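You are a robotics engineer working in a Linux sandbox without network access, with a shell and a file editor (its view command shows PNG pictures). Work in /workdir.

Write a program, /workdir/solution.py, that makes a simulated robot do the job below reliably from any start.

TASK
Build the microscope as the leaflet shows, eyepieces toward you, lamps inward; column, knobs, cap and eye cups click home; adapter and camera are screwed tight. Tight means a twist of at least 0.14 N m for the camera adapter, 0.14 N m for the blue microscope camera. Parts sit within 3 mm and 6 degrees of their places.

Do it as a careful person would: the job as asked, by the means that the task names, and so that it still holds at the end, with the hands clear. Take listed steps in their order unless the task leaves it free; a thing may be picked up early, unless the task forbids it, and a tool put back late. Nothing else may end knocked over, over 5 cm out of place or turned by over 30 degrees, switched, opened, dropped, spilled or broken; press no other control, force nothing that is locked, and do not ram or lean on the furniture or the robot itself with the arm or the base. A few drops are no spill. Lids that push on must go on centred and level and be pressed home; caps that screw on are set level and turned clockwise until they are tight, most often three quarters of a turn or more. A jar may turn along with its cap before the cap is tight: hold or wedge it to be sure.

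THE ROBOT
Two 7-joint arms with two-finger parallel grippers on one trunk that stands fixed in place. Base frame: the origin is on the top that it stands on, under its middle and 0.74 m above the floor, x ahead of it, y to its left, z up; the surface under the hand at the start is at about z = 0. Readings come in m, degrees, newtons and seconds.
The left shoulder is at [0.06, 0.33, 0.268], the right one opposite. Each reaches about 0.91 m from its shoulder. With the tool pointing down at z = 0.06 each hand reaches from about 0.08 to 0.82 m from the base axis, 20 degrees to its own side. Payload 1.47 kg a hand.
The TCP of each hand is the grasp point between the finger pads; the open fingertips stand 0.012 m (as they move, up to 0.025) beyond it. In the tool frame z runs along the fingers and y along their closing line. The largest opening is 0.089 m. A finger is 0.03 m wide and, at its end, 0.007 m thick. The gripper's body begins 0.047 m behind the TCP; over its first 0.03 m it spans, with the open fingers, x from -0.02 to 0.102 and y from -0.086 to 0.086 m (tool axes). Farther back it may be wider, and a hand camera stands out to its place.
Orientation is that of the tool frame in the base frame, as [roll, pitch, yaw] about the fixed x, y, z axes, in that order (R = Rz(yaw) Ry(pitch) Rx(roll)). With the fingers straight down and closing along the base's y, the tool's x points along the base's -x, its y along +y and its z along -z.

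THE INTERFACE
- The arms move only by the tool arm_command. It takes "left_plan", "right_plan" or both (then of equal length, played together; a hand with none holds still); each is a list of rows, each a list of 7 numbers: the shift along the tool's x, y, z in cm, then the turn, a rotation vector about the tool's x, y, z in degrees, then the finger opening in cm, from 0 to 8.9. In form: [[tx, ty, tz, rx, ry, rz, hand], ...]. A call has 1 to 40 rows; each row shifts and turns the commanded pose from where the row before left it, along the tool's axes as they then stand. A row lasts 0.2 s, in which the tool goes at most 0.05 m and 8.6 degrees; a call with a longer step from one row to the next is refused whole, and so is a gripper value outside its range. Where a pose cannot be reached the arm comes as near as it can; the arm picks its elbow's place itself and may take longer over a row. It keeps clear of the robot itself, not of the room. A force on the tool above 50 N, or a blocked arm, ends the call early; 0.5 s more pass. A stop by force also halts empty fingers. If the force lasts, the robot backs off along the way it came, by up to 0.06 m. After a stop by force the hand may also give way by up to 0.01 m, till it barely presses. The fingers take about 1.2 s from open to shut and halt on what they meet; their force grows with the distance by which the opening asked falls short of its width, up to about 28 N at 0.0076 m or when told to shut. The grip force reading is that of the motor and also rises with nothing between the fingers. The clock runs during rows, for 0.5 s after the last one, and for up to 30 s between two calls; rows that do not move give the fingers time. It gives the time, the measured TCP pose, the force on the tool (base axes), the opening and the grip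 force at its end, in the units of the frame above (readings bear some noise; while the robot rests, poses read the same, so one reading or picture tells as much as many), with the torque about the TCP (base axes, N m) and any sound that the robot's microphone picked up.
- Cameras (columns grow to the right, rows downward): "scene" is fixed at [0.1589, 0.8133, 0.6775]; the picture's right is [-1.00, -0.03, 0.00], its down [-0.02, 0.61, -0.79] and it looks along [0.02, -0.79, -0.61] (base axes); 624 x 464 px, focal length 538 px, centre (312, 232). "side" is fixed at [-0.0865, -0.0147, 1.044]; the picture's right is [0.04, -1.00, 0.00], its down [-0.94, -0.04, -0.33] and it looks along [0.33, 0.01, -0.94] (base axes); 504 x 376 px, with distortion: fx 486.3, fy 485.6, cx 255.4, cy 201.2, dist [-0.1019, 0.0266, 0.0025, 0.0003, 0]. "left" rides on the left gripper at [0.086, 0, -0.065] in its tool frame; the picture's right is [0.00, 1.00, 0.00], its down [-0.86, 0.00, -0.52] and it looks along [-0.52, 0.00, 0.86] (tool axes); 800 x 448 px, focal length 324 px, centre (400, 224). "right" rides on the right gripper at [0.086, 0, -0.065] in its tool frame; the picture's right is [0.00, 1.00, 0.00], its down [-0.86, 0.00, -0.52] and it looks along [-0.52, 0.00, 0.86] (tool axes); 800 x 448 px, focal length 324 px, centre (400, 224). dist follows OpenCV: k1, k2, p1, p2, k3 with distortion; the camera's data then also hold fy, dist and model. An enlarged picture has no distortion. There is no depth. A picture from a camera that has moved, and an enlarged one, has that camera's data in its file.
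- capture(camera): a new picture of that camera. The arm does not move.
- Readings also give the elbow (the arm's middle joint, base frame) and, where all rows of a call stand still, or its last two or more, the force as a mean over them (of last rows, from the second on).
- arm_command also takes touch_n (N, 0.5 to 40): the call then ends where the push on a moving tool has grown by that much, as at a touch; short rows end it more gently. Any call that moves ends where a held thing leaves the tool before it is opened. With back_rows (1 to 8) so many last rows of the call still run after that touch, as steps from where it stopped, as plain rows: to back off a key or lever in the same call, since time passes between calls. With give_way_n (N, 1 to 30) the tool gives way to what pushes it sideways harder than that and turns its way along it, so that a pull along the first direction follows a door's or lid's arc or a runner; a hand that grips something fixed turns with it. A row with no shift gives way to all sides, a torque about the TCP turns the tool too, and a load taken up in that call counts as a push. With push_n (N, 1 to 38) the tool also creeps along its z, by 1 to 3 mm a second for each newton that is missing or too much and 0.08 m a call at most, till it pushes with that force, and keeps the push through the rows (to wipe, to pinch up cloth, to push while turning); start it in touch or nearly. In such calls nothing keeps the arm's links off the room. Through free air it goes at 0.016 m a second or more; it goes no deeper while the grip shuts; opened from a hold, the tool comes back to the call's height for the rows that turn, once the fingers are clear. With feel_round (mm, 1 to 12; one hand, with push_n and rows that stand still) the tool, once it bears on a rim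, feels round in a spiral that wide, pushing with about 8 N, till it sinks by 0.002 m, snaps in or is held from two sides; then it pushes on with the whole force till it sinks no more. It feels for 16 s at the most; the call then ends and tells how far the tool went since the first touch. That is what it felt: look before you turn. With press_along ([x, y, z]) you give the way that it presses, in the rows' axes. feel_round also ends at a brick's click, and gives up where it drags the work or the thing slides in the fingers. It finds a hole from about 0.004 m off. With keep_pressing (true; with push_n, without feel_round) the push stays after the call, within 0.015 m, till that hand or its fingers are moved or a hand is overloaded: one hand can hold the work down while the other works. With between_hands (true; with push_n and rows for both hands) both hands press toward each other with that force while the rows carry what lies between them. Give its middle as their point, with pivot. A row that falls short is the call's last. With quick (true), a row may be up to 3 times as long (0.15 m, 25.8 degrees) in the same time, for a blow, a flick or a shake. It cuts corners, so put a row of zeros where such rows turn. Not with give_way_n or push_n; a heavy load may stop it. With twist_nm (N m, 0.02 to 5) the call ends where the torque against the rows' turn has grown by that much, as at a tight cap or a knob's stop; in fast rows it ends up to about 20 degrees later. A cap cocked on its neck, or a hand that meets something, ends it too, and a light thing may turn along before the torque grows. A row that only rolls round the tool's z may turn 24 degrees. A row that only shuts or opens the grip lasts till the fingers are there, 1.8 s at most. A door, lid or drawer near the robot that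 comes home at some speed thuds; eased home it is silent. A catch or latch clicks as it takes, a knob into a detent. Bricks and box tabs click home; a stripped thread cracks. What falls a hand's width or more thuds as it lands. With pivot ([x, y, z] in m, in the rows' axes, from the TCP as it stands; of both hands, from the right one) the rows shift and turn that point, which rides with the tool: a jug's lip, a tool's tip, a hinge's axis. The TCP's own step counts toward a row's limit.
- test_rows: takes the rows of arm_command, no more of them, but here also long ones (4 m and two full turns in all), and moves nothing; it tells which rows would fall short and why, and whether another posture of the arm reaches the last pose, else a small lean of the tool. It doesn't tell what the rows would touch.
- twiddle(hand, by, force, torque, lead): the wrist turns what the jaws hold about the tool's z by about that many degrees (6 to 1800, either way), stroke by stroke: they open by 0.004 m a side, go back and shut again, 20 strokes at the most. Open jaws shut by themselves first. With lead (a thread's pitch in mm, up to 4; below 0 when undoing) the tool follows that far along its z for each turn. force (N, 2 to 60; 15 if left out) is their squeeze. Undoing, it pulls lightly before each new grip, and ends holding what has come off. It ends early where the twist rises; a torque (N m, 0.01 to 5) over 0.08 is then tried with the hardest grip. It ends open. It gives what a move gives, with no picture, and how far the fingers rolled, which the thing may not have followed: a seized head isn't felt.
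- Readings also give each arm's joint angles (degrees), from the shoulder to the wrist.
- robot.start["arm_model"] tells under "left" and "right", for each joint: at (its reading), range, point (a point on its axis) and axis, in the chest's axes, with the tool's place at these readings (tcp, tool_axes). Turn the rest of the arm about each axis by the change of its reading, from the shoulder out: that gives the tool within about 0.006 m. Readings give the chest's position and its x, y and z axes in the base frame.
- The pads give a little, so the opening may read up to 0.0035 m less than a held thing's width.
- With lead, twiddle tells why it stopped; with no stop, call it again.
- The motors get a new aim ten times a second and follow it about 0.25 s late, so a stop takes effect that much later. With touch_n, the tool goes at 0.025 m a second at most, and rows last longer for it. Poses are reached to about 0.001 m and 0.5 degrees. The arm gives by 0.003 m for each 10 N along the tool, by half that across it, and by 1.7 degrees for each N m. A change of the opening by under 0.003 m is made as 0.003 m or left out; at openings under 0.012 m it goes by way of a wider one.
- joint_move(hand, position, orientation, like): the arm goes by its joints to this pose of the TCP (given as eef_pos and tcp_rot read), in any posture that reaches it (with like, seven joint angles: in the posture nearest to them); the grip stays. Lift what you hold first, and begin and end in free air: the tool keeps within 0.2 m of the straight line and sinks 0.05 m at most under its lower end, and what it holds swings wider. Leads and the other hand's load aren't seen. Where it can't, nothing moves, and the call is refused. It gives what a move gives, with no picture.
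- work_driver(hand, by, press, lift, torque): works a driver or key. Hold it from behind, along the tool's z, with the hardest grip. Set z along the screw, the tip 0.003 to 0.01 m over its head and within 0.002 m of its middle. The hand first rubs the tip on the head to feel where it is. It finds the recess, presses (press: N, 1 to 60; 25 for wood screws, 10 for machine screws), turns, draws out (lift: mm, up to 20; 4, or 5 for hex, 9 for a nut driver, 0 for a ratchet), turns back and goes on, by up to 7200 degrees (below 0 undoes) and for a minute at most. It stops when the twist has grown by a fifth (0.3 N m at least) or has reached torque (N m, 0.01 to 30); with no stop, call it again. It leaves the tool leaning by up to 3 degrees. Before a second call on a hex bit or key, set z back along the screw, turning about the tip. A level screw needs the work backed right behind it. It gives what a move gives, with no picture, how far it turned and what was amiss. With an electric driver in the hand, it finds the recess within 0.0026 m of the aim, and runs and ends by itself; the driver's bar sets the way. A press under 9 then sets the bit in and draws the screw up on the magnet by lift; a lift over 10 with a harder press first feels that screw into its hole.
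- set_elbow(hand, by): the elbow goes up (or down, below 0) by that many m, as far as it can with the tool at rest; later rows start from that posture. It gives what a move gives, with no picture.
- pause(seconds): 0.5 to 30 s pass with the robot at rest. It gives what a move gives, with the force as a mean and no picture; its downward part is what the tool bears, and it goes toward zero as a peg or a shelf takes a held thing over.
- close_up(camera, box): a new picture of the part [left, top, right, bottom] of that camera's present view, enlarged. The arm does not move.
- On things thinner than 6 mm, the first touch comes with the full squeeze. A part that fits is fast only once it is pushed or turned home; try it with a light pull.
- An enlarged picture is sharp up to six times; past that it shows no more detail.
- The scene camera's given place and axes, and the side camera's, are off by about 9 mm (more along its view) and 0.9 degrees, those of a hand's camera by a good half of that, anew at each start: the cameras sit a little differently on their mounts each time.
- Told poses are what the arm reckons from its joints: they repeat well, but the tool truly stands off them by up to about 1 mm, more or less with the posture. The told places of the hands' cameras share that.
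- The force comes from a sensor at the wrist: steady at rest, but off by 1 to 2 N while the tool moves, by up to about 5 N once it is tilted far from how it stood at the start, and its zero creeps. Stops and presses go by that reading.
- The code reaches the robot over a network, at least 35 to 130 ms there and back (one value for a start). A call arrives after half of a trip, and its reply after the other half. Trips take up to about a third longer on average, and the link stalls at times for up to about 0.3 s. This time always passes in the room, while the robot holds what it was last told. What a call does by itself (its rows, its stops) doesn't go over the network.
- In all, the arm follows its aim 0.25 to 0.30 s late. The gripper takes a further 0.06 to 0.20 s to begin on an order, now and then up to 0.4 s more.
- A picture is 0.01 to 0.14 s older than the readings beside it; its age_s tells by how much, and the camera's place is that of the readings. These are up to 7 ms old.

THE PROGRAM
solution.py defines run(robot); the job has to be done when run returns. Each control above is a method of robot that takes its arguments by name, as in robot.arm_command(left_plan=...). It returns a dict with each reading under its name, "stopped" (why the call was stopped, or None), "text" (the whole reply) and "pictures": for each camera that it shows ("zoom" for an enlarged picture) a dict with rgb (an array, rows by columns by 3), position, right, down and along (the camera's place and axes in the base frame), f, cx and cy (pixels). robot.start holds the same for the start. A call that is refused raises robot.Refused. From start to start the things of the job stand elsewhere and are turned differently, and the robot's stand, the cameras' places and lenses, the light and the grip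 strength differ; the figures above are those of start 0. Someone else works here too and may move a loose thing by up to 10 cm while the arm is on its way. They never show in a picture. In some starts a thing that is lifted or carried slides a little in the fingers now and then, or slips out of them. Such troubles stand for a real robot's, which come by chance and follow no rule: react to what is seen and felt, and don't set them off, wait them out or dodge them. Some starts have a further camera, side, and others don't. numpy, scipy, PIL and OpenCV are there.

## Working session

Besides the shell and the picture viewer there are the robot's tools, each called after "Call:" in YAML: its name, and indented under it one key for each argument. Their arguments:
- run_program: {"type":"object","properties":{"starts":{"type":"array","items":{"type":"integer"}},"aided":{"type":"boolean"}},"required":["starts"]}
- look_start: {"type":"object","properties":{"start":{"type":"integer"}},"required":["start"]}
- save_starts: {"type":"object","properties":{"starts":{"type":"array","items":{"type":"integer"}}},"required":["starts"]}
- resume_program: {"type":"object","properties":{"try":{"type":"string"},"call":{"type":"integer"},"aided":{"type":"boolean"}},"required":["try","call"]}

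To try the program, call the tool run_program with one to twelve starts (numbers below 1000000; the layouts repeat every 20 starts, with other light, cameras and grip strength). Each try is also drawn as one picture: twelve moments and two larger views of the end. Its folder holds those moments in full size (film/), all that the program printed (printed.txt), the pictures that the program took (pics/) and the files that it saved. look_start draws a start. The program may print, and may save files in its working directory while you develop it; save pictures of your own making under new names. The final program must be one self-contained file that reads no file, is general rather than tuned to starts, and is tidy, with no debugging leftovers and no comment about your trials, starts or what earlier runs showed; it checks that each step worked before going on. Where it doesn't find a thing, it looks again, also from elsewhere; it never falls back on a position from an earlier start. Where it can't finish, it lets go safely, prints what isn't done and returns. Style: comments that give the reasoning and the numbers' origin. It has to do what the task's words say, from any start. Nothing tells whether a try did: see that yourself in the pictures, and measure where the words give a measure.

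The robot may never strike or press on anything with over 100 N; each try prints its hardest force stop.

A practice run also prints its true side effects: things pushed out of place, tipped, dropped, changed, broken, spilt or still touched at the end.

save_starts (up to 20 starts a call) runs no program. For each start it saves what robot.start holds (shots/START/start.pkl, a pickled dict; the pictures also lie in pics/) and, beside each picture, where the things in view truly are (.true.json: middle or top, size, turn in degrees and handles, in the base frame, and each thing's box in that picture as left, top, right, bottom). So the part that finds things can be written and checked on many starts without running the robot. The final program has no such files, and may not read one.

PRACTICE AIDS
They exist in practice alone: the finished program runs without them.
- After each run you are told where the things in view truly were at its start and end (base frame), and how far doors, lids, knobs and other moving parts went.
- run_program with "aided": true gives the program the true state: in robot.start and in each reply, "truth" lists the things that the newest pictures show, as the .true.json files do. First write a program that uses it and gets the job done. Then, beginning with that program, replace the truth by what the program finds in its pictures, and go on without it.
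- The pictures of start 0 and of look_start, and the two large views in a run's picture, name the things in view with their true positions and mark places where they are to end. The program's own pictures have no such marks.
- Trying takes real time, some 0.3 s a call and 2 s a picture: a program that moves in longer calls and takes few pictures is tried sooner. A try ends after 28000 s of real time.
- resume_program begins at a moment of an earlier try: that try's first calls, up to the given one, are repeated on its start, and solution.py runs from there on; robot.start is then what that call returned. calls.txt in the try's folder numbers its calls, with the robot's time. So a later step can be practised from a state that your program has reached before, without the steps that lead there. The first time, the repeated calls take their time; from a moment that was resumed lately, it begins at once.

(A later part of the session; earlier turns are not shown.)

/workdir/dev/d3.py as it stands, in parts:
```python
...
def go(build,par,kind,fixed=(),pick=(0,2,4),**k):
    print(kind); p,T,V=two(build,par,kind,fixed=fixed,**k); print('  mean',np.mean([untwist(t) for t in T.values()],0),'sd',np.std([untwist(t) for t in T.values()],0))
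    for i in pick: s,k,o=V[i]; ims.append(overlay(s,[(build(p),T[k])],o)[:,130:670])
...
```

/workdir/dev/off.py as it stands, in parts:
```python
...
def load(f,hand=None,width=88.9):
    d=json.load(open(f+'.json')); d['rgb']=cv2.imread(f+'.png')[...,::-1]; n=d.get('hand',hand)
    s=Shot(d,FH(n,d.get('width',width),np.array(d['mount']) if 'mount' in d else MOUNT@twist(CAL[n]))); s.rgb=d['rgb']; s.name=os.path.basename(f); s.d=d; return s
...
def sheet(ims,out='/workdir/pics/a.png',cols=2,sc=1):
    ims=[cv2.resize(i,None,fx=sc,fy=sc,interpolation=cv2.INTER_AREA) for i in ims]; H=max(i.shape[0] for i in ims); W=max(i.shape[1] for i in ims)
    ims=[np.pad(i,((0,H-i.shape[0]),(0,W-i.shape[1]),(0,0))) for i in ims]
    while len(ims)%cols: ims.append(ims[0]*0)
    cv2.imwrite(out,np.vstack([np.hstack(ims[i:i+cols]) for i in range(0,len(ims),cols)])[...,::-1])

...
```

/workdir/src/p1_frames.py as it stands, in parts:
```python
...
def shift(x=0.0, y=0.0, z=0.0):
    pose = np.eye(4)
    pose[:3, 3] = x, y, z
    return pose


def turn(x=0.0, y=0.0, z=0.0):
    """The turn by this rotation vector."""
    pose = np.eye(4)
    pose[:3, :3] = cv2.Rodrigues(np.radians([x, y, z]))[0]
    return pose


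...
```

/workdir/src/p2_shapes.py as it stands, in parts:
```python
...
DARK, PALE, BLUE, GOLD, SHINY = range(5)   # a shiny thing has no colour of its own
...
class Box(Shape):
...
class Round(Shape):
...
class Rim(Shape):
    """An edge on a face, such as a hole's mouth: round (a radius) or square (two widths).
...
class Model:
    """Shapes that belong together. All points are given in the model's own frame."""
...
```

View /workdir/pics/a.png

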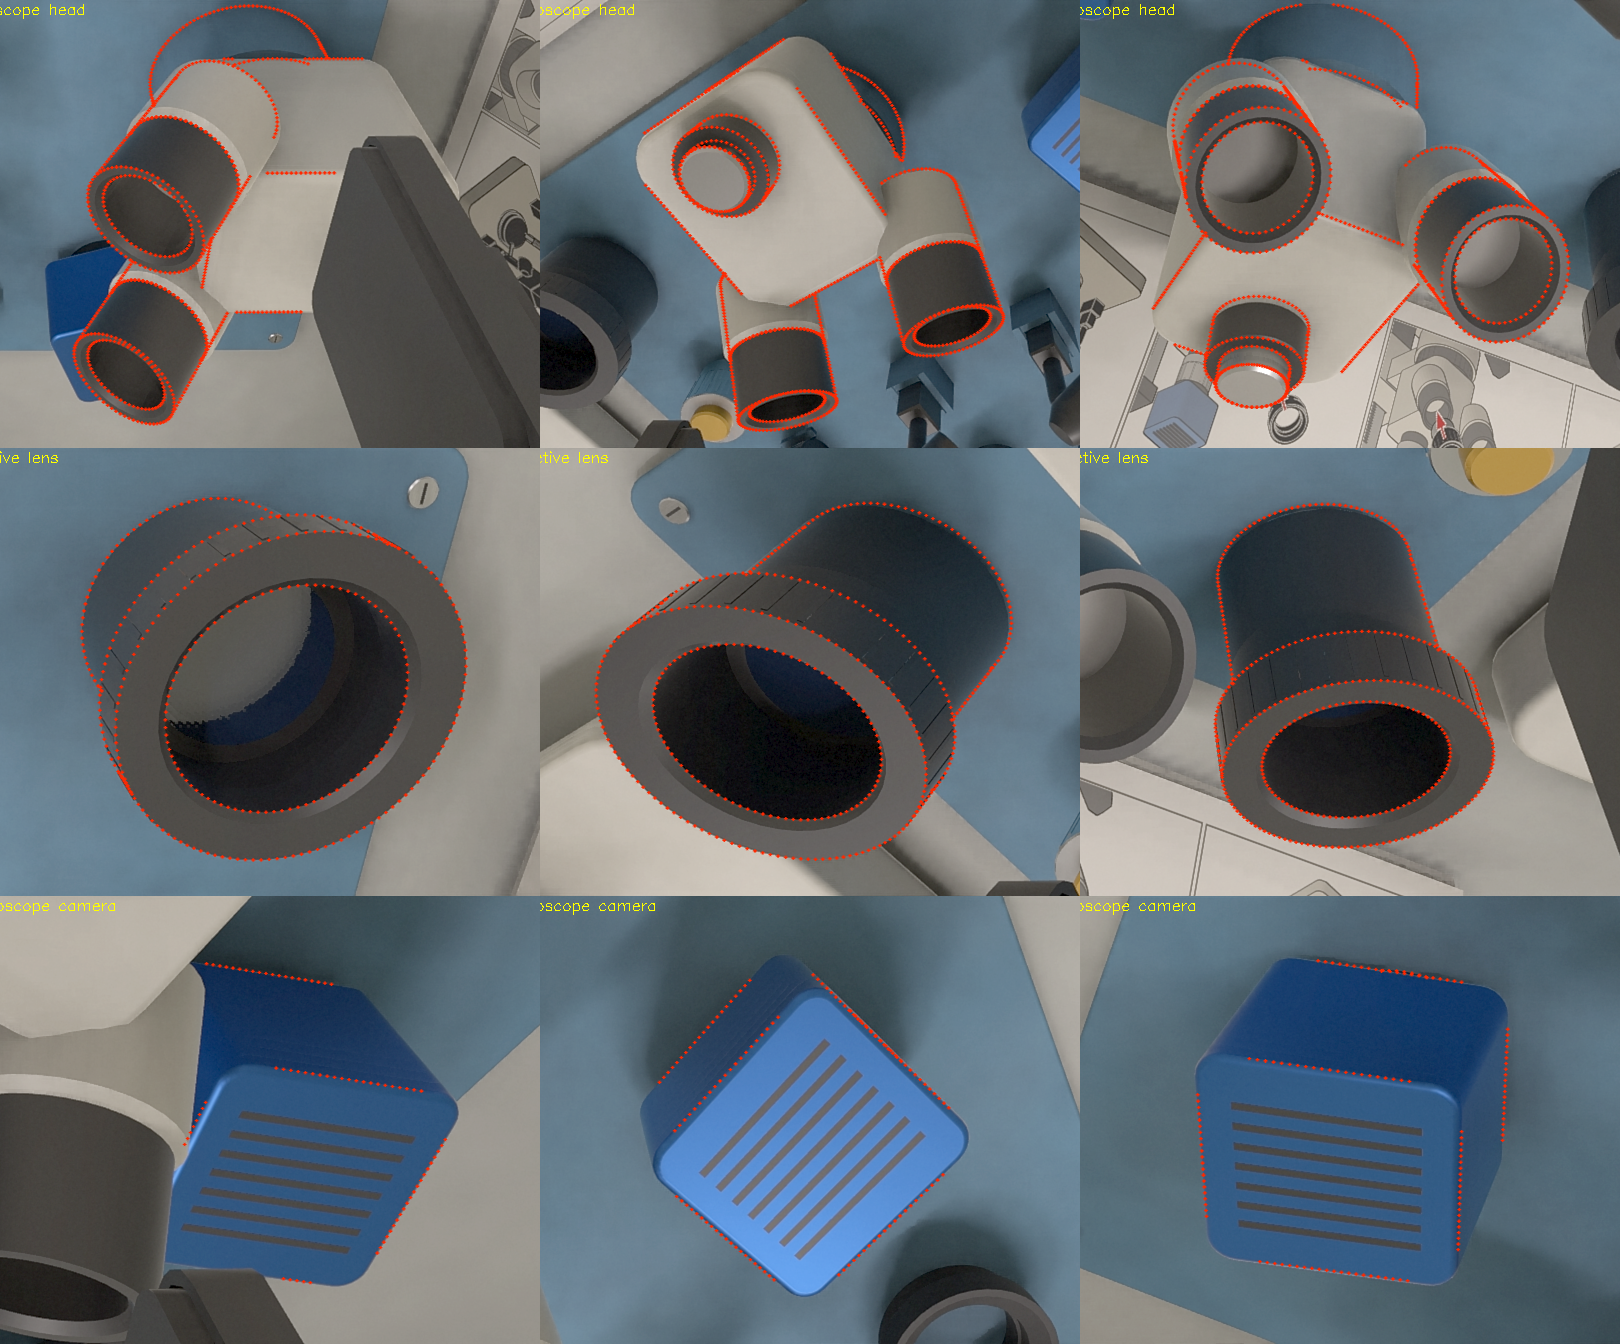

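View /workdir/pics/b.png

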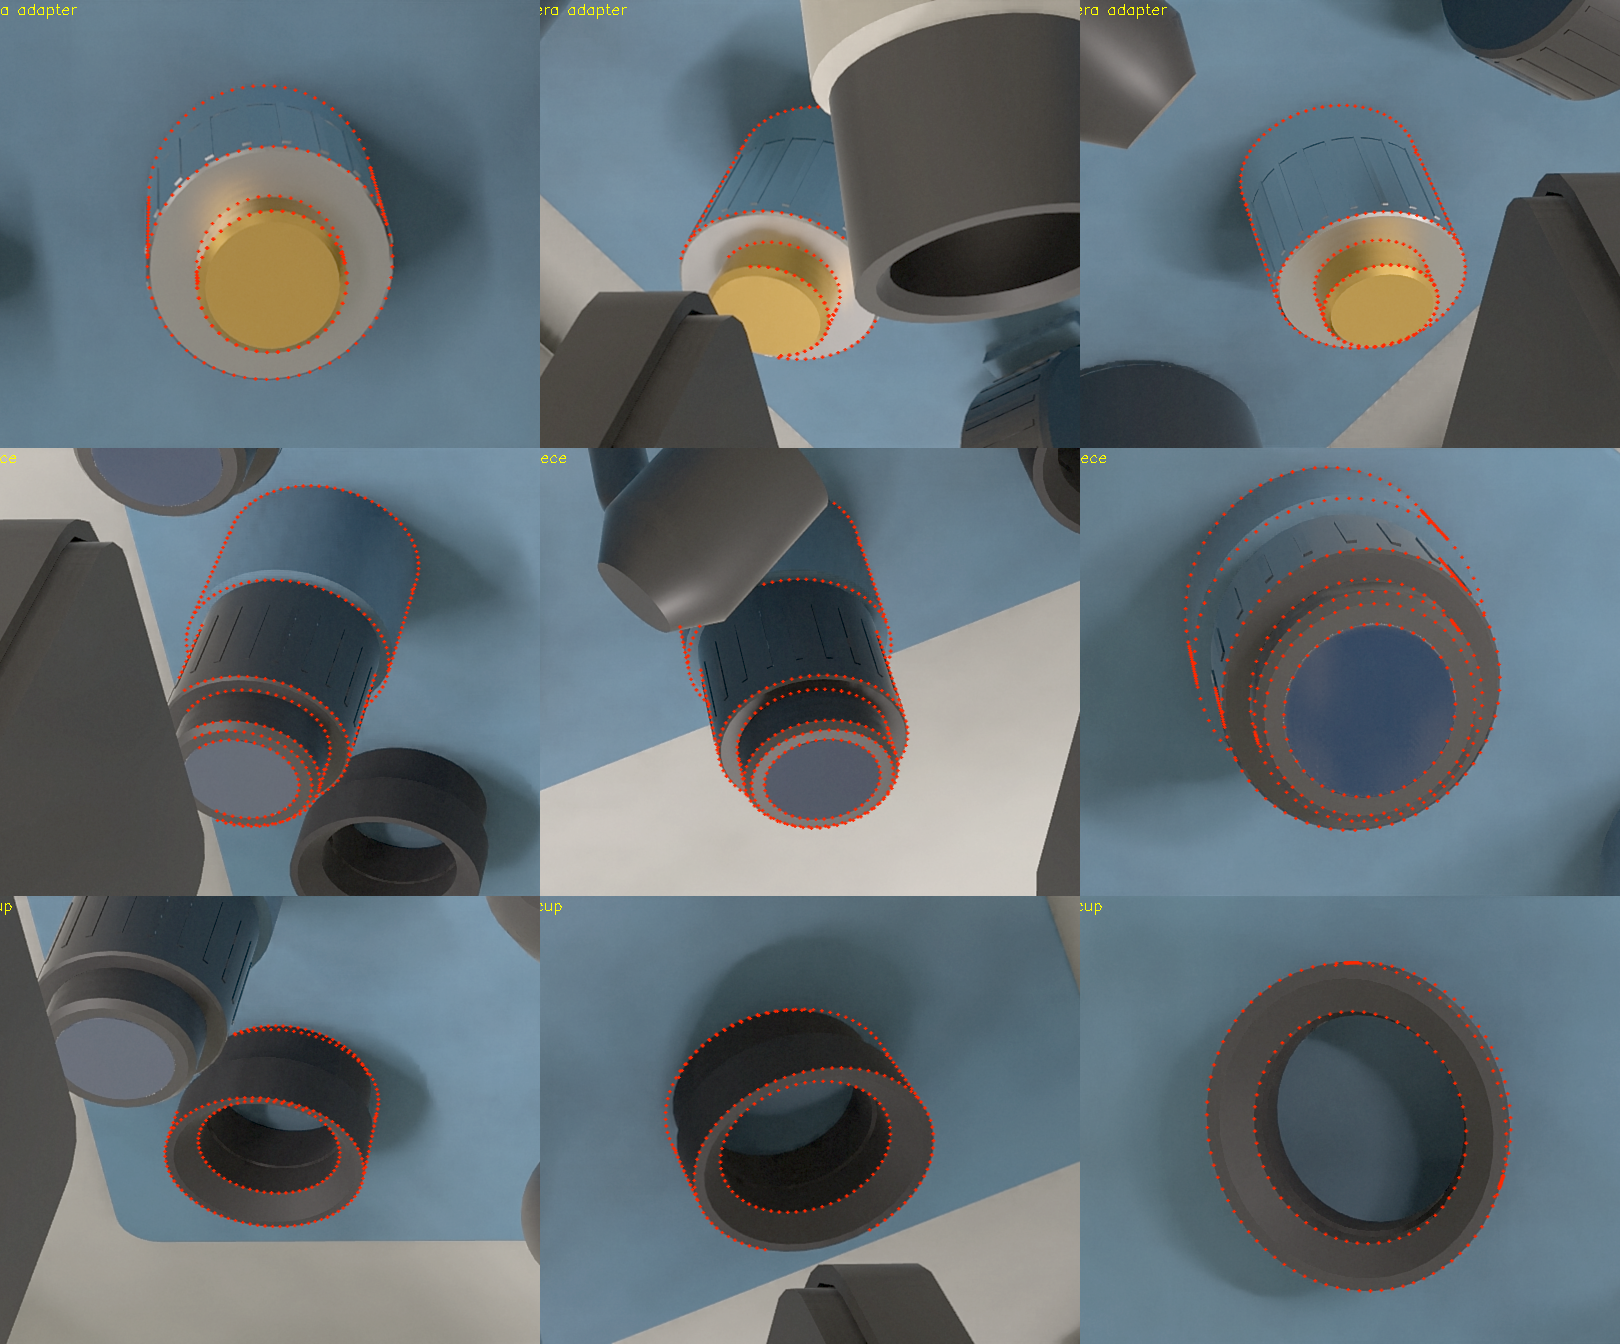

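```bash
cd /workdir; python3 - <<'E'
import json,glob
for f in glob.glob('shots/5/pics/*.true.json')[:4]:
    d=json.load(open(f)); 
    for t in (d if isinstance(d,list) else d.get('things',d)):
        if any(k in t['name'] for k in('head','eyep','knob','clip','lamp','cap','column','spacer')): print(f[-16:],{k:v for k,v in t.items() if k not in('box',)})
E
cat > dev/d4.py <<'E'
exec(open('/workdir/dev/d3.py').read().split("if 'a' in")[0])
def head(p):
    PORT=shift(p['px'],0,p['pz']); TU=[shift(p['tx'],y*p['ty'],p['tz'])@turn(y=-p['ta']) for y in(1,-1)]
    return Model(Round(p['hr'],(-2,p['hz']),DARK),Box((p['x0'],p['x1']),p['w'],(p['z0'],p['z1']),PALE,corner=9),
      Round(p['pr'],(p['z1']-p['pz'],0),DARK,at=PORT),Round(p['sr'],(0,p['sh']),SHINY,at=PORT),
      *[x for at in TU for x in(Round(p['tr'],(-p['tl'],0),DARK,at=at),Rim(p['tb'],0,p['tc'],at),Round(p['ur'],(-p['ul'],-p['tl']),PALE,at=at))])
def cup(p): return Model(Round(p['r'],(0,p['h']),DARK),Round(p['R'],(p['h'],18),DARK),Rim(p['b'],18,p['c']))
def col(p): return Model(Box(p['d'],p['w'],(24,p['h']),SHINY),Rim((p['d2'],p['w2']),p['H']),Box(p['hd'],p['hw'],(0,p['hz']),DARK))
def spa(p): return Model(Box(p['d'],p['w'],(0,42),DARK),Rim((p['hx'],p['hy']),42,p['c']))
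def cap(p): return Model(Box(p['d'],p['w'],(0,p['h']),DARK,corner=1.5))
def pla(p): return Model(Round(p['r'],(0,p['h']),DARK))
def clip(p): return Model(Round(p['hr'],(-2,p['hz']),DARK),Round(p['r'],(8,p['h']),SHINY),Box((-p['l'],-5),p['w'],(p['z']-1,p['z']),SHINY))
def knob(p): return Model(Round(p['r'],(0,p['h']),DARK,at=turn(y=90)),Round(p['pr'],(-p['pl'],0),SHINY,at=turn(y=90)))
def lamp(p):
    H=shift(p['x'],0,p['z'])@turn(y=p['a'])
    return Model(Box(p['hd'],p['hw'],(0,p['hz']),DARK),Box(p['d'],p['w'],(19,p['h']),DARK),Round(p['sr'],(p['h'],68),DARK),Round(p['R'],(-p['L'],-p['l']),DARK,at=H),Round((p['R'],p['r']),(-p['l'],0),DARK,at=H))
R=(2,1.5,1)
if 'a' in sys.argv:
  go(head,dict(hr=30,hz=20.6,x0=-26,x1=40,w=55.5,z0=24,z1=73.5,px=21.7,pz=84.3,pr=12.7,sr=9,sh=5,tx=-50.1,ty=31,tz=91.6,ta=35,tr=15.4,tl=22,tb=11.8,tc=1.5,ur=17,ul=50),'microscope head',reaches=(3,1,1),prior=.5,pick=(2,))
  go(cup,dict(r=16,h=8,R=18,b=13,c=3.4),'eye cup',prior=.7,pick=(2,))
  go(col,dict(d=20,w=30,h=177,d2=18,w2=28,H=178,hd=30,hw=40,hz=24),'column',pick=(1,3),S6=(3,3,.1,.5,.5,3))
  go(spa,dict(d=34,w=44,hx=20.3,hy=30.3,c=1.2),'height spacer',pick=(1,))
  go(cap,dict(d=28,w=38,h=14),'column cap',pick=(1,3))
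  go(pla,dict(r=29,h=10),'stage plate',pick=(1,))
else:
  go(clip,dict(hr=7,hz=8,r=6.5,h=25,l=30,w=7,z=10.3),'stage clip',pick=(0,2,4))
  go(knob,dict(r=17,h=17.5,pr=2.5,pl=10.5),'focus knob',pick=(0,3,8))
  go(lamp,dict(x=1.5,z=77.2,a=53,hd=18.6,hw=26.8,hz=19.6,d=12,w=18,h=36,sr=3.8,R=10,L=26,l=6,r=5.9),'spot lamp')
sheet(ims,cols=3,out='/workdir/pics/%s.png'%sys.argv[1])
E
python3 dev/d4.py a & python3 dev/d4.py b > /tmp/b.txt; wait; cat /tmp/b.txt
```

```text
0_side.true.json {'name': 'stage clip', 'centre': [0.203, 0.335, 0.019], 'size': [0.013, 0.036, 0.025], 'yaw': -90.0, 'tilt': 0, 'foot_top_z': [0.006, 0.031]}
0_side.true.json {'name': 'stage clip', 'centre': [0.203, 0.39, 0.019], 'size': [0.013, 0.036, 0.025], 'yaw': -90.0, 'tilt': 0, 'foot_top_z': [0.006, 0.031]}
0_side.true.json {'name': 'spot lamp', 'centre': [0.272, -0.158, 0.045], 'size': [0.031, 0.02, 0.082], 'yaw': -90.0, 'tilt': 1, 'foot_top_z': [0.004, 0.086]}
0_side.true.json {'name': 'spot lamp', 'centre': [0.272, -0.224, 0.045], 'size': [0.031, 0.02, 0.082], 'yaw': -90.0, 'tilt': 1, 'foot_top_z': [0.004, 0.086]}
0_side.true.json {'name': 'height spacer', 'centre': [0.3, 0.232, 0.025], 'size': [0.044, 0.034, 0.042], 'yaw': -63.0, 'tilt': 0, 'foot_top_z': [0.004, 0.046]}
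0_side.true.json {'name': 'microscope head', 'centre': [0.379, -0.178, 0.056], 'size': [0.096, 0.102, 0.101], 'yaw': -90.0, 'tilt': 0, 'foot_top_z': [0.006, 0.107]}
0_side.true.json {'name': 'eyepiece', 'centre': [0.198, -0.148, 0.03], 'size': [0.03, 0.03, 0.049], 'yaw': -90.0, 'tilt': 0, 'foot_top_z': [0.005, 0.054]}
0_side.true.json {'name': 'eyepiece', 'centre': [0.198, -0.214, 0.03], 'size': [0.03, 0.03, 0.049], 'yaw': -90.0, 'tilt': 0, 'foot_top_z': [0.005, 0.054]}
0_side.true.json {'name': 'microscope column', 'centre': [0.37, 0.402, 0.093], 'size': [0.03, 0.02, 0.178], 'yaw': -90.0, 'tilt': 0, 'foot_top_z': [0.004, 0.182]}
0_side.true.json {'name': 'focus knob', 'centre': [0.19, -0.075, 0.021], 'size': [0.034, 0.034, 0.028], 'yaw': 0.0, 'tilt': 90, 'foot_top_z': [0.001, 0.041]}
0_side.true.json {'name': 'focus knob', 'centre': [0.256, -0.065, 0.021], 'size': [0.034, 0.034, 0.028], 'yaw': 0.0, 'tilt': 90, 'foot_top_z': [0.001, 0.041]}
0_side.true.json {'name': 'column cap', 'centre': [0.373, 0.247, 0.011], 'size': [0.038, 0.028, 0.014], 'yaw': -92.0, 'tilt': 0, 'foot_top_z': [0.004, 0.018]}
_scene.true.json {'name': 'stage clip', 'centre': [0.203, 0.335, 0.019], 'size': [0.013, 0.036, 0.025], 'yaw': -90.0, 'tilt': 0, 'foot_top_z': [0.006, 0.031]}
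_scene.true.json {'name': 'stage clip', 'centre': [0.203, 0.39, 0.019], 'size': [0.013, 0.036, 0.025], 'yaw': -90.0, 'tilt': 0, 'foot_top_z': [0.006, 0.031]}
_scene.true.json {'name': 'spot lamp', 'centre': [0.272, -0.158, 0.045], 'size': [0.031, 0.02, 0.082], 'yaw': -90.0, 'tilt': 1, 'foot_top_z': [0.004, 0.086]}
_scene.true.json {'name': 'spot lamp', 'centre': [0.272, -0.224, 0.045], 'size': [0.031, 0.02, 0.082], 'yaw': -90.0, 'tilt': 1, 'foot_top_z': [0.004, 0.086]}
_scene.true.json {'name': 'height spacer', 'centre': [0.3, 0.232, 0.025], 'size': [0.044, 0.034, 0.042], 'yaw': -63.0, 'tilt': 0, 'foot_top_z': [0.004, 0.046]}
_scene.true.json {'name': 'microscope head', 'centre': [0.379, -0.178, 0.056], 'size': [0.096, 0.102, 0.101], 'yaw': -90.0, 'tilt': 0, 'foot_top_z': [0.006, 0.107]}
_scene.true.json {'name': 'eyepiece', 'centre': [0.198, -0.148, 0.03], 'size': [0.03, 0.03, 0.049], 'yaw': -90.0, 'tilt': 0, 'foot_top_z': [0.005, 0.054]}
_scene.true.json {'name': 'eyepiece', 'centre': [0.198, -0.214, 0.03], 'size': [0.03, 0.03, 0.049], 'yaw': -90.0, 'tilt': 0, 'foot_top_z': [0.005, 0.054]}
_scene.true.json {'name': 'microscope column', 'centre': [0.37, 0.402, 0.093], 'size': [0.03, 0.02, 0.178], 'yaw': -90.0, 'tilt': 0, 'foot_top_z': [0.004, 0.182]}
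_scene.true.json {'name': 'focus knob', 'centre': [0.19, -0.075, 0.021], 'size': [0.034, 0.034, 0.028], 'yaw': 0.0, 'tilt': 90, 'foot_top_z': [0.001, 0.041]}
_scene.true.json {'name': 'focus knob', 'centre': [0.256, -0.065, 0.021], 'size': [0.034, 0.034, 0.028], 'yaw': 0.0, 'tilt': 90, 'foot_top_z': [0.001, 0.041]}
_scene.true.json {'name': 'column cap', 'centre': [0.373, 0.247, 0.011], 'size': [0.038, 0.028, 0.014], 'yaw': -92.0, 'tilt': 0, 'foot_top_z': [0.004, 0.018]}
_right.true.json {'name': 'stage clip', 'centre': [0.203, 0.335, 0.019], 'size': [0.013, 0.036, 0.025], 'yaw': -90.0, 'tilt': 0, 'foot_top_z': [0.006, 0.031]}
_right.true.json {'name': 'stage clip', 'centre': [0.203, 0.39, 0.019], 'size': [0.013, 0.036, 0.025], 'yaw': -90.0, 'tilt': 0, 'foot_top_z': [0.006, 0.031]}
_right.true.json {'name': 'spot lamp', 'centre': [0.272, -0.158, 0.045], 'size': [0.031, 0.02, 0.082], 'yaw': -90.0, 'tilt': 1, 'foot_top_z': [0.004, 0.086]}
_right.true.json {'name': 'spot lamp', 'centre': [0.272, -0.224, 0.045], 'size': [0.031, 0.02, 0.082], 'yaw': -90.0, 'tilt': 1, 'foot_top_z': [0.004, 0.086]}
_right.true.json {'name': 'height spacer', 'centre': [0.3, 0.232, 0.025], 'size': [0.044, 0.034, 0.042], 'yaw': -63.0, 'tilt': 0, 'foot_top_z': [0.004, 0.046]}
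_right.true.json {'name': 'microscope head', 'centre': [0.379, -0.178, 0.056], 'size': [0.096, 0.102, 0.101], 'yaw': -90.0, 'tilt': 0, 'foot_top_z': [0.006, 0.107]}
_right.true.json {'name': 'eyepiece', 'centre': [0.198, -0.148, 0.03], 'size': [0.03, 0.03, 0.049], 'yaw': -90.0, 'tilt': 0, 'foot_top_z': [0.005, 0.054]}
_right.true.json {'name': 'eyepiece', 'centre': [0.198, -0.214, 0.03], 'size': [0.03, 0.03, 0.049], 'yaw': -90.0, 'tilt': 0, 'foot_top_z': [0.005, 0.054]}
_right.true.json {'name': 'microscope column', 'centre': [0.37, 0.402, 0.093], 'size': [0.03, 0.02, 0.178], 'yaw': -90.0, 'tilt': 0, 'foot_top_z': [0.004, 0.182]}
_right.true.json {'name': 'focus knob', 'centre': [0.19, -0.075, 0.021], 'size': [0.034, 0.034, 0.028], 'yaw': 0.0, 'tilt': 90, 'foot_top_z': [0.001, 0.041]}
_right.true.json {'name': 'focus knob', 'centre': [0.256, -0.065, 0.021], 'size': [0.034, 0.034, 0.028], 'yaw': 0.0, 'tilt': 90, 'foot_top_z': [0.001, 0.041]}
_right.true.json {'name': 'column cap', 'centre': [0.373, 0.247, 0.011], 'size': [0.038, 0.028, 0.014], 'yaw': -92.0, 'tilt': 0, 'foot_top_z': [0.004, 0.018]}
0_left.true.json {'name': 'stage clip', 'centre': [0.203, 0.335, 0.019], 'size': [0.013, 0.036, 0.025], 'yaw': -90.0, 'tilt': 0, 'foot_top_z': [0.006, 0.031]}
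0_left.true.json {'name': 'stage clip', 'centre': [0.203, 0.39, 0.019], 'size': [0.013, 0.036, 0.025], 'yaw': -90.0, 'tilt': 0, 'foot_top_z': [0.006, 0.031]}
0_left.true.json {'name': 'spot lamp', 'centre': [0.272, -0.158, 0.045], 'size': [0.031, 0.02, 0.082], 'yaw': -90.0, 'tilt': 1, 'foot_top_z': [0.004, 0.086]}
0_left.true.json {'name': 'spot lamp', 'centre': [0.272, -0.224, 0.045], 'size': [0.031, 0.02, 0.082], 'yaw': -90.0, 'tilt': 1, 'foot_top_z': [0.004, 0.086]}
0_left.true.json {'name': 'height spacer', 'centre': [0.3, 0.232, 0.025], 'size': [0.044, 0.034, 0.042], 'yaw': -63.0, 'tilt': 0, 'foot_top_z': [0.004, 0.046]}
0_left.true.json {'name': 'microscope head', 'centre': [0.379, -0.178, 0.056], 'size': [0.096, 0.102, 0.101], 'yaw': -90.0, 'tilt': 0, 'foot_top_z': [0.006, 0.107]}
0_left.true.json {'name': 'eyepiece', 'centre': [0.198, -0.148, 0.03], 'size': [0.03, 0.03, 0.049], 'yaw': -90.0, 'tilt': 0, 'foot_top_z': [0.005, 0.054]}
0_left.true.json {'name': 'eyepiece', 'centre': [0.198, -0.214, 0.03], 'size': [0.03, 0.03, 0.049], 'yaw': -90.0, 'tilt': 0, 'foot_top_z': [0.005, 0.054]}
0_left.true.json {'name': 'microscope column', 'centre': [0.37, 0.402, 0.093], 'size': [0.03, 0.02, 0.178], 'yaw': -90.0, 'tilt': 0, 'foot_top_z': [0.004, 0.182]}
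0_left.true.json {'name': 'focus knob', 'centre': [0.19, -0.075, 0.021], 'size': [0.034, 0.034, 0.028], 'yaw': 0.0, 'tilt': 90, 'foot_top_z': [0.001, 0.041]}
0_left.true.json {'name': 'focus knob', 'centre': [0.256, -0.065, 0.021], 'size': [0.034, 0.034, 0.028], 'yaw': 0.0, 'tilt': 90, 'foot_top_z': [0.001, 0.041]}
0_left.true.json {'name': 'column cap', 'centre': [0.373, 0.247, 0.011], 'size': [0.038, 0.028, 0.014], 'yaw': -92.0, 'tilt': 0, 'foot_top_z': [0.004, 0.018]}
microscope head
hr=29.94(0.06) hz=22.18(0.14) x0=-25.71(0.10) x1=40.16(0.09) w=55.49(0.07) z0=23.78(0.15) z1=72.81(0.14) px=21.69(0.11) pz=84.30(0.14) pr=12.71(0.03) sr=9.04(0.03) sh=5.07(0.08) tx=-50.08(0.11) ty=31.00(0.02) tz=91.73(0.14) ta=35.21(0.08) tr=15.40(0.01) tl=21.84(0.05) tb=11.79(0.02) tc=1.56(0.04) ur=17.00(0.02) ul=48.10(0.08)  met 0.73
hr=29.97(0.09) hz=22.18(0.15) x0=-25.76(0.11) x1=40.11(0.13) w=55.53(0.12) z0=23.72(0.17) z1=72.64(0.17) px=21.68(0.13) pz=84.31(0.18) pr=12.70(0.04) sr=9.06(0.03) sh=4.91(0.09) tx=-50.07(0.14) ty=30.97(0.05) tz=91.69(0.18) ta=35.19(0.08) tr=15.43(0.03) tl=21.90(0.06) tb=11.85(0.03) tc=1.58(0.04) ur=17.06(0.04) ul=48.02(0.11)  met 0.79
  mean [ 390.1  -178.61    5.97   -0.01    0.18    0.03] sd [0.13 0.14 0.16 0.05 0.05 0.03]
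eye cup
r=15.75(0.07) h=5.71(0.20) R=17.97(0.02) b=12.90(0.03) c=3.24(0.08)  met 0.64
r=15.92(0.07) h=5.58(0.30) R=17.98(0.04) b=12.92(0.04) c=3.46(0.07)  met 0.86
  mean [ 204.32 -280.62    4.05   -0.02   -0.32    0.09] sd [0.18 0.12 0.38 0.03 0.05 0.  ]
column
d=19.81(0.04) w=29.98(0.05) h=178.20(0.09) d2=17.35(0.08) w2=26.78(0.10) H=180.11(0.10) hd=33.51(0.09) hw=43.64(0.11) hz=27.57(0.11)  met 0.49
d=20.03(0.06) w=29.93(0.09) h=177.50(0.43) d2=17.41(0.09) w2=26.84(0.13) H=179.37(0.43) hd=33.62(0.12) hw=43.49(0.16) hz=26.98(0.17)  met 0.72
  mean [368.62 402.35   2.59   0.17   0.09   0.1 ] sd [0.36 0.29 0.26 0.08 0.07 0.1 ]
height spacer
d=33.78(0.04) w=43.91(0.05) hx=20.30(0.07) hy=30.21(0.09) c=1.22(0.06)  met 0.57
d=33.93(0.07) w=43.92(0.08) hx=20.25(0.07) hy=30.21(0.09) c=1.21(0.05)  met 0.96
  mean [300.02 232.04   3.68  -0.06   0.06  27.26] sd [0.41 0.27 0.21 0.05 0.04 0.03]
column cap
d=27.64(0.07) w=37.33(0.09) h=13.75(0.12)  met 0.54
d=27.60(0.08) w=37.53(0.11) h=13.61(0.13)  met 0.91
  mean [373.1  247.74   2.94  -0.01   0.56  -1.64] sd [0.36 0.3  0.76 0.02 0.08 0.04]
stage plate
r=28.81(0.02) h=8.74(0.08)  met 0.58
r=28.90(0.05) h=8.49(0.07)  met 0.97
  mean [198.83 256.     4.66  -0.06  -0.15  -0.06] sd [0.39 0.28 0.19 0.04 0.04 0.  ]
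stage clip
hr=7.86(0.05) hz=8.97(0.20) r=6.40(0.03) h=24.76(0.16) l=29.84(0.08) w=6.68(0.07) z=10.51(0.16)  met 0.52
hr=7.97(0.04) hz=8.95(0.15) r=6.50(0.03) h=24.52(0.14) l=29.91(0.09) w=6.89(0.06) z=10.53(0.14)  met 0.89
  mean [214.08 389.17   5.73  -0.25  -0.06   0.22] sd [0.34 0.27 0.3  0.02 0.04 0.04]
focus knob
r=16.56(0.02) h=17.54(0.05) pr=2.77(0.04) pl=10.21(0.08)  met 0.60
r=16.59(0.03) h=17.82(0.05) pr=2.91(0.05) pl=10.11(0.11)  met 0.71
  mean [223.04 -70.68  20.42   0.61  -0.01   0.17] sd [33.09  8.88  0.84  0.05  0.63 89.96]
spot lamp
x=1.63(0.08) z=77.21(0.13) a=54.94(0.21) hd=20.52(0.08) hw=26.56(0.07) hz=20.09(0.14) d=12.04(0.07) w=17.97(0.07) h=35.28(0.14) sr=3.75(0.03) R=9.95(0.02) L=25.93(0.06) l=5.86(0.09) r=6.02(0.05)  met 0.73
x=1.82(0.08) z=77.21(0.21) a=55.08(0.22) hd=20.43(0.11) hw=26.58(0.09) hz=20.30(0.17) d=12.02(0.08) w=17.97(0.07) h=35.18(0.16) sr=3.81(0.04) R=9.96(0.03) L=26.01(0.09) l=5.90(0.11) r=5.96(0.05)  met 0.80
  mean [ 272.07 -148.51    3.95    0.78   -0.74   90.03] sd [0.15 0.12 0.23 0.03 0.02 0.02]
```

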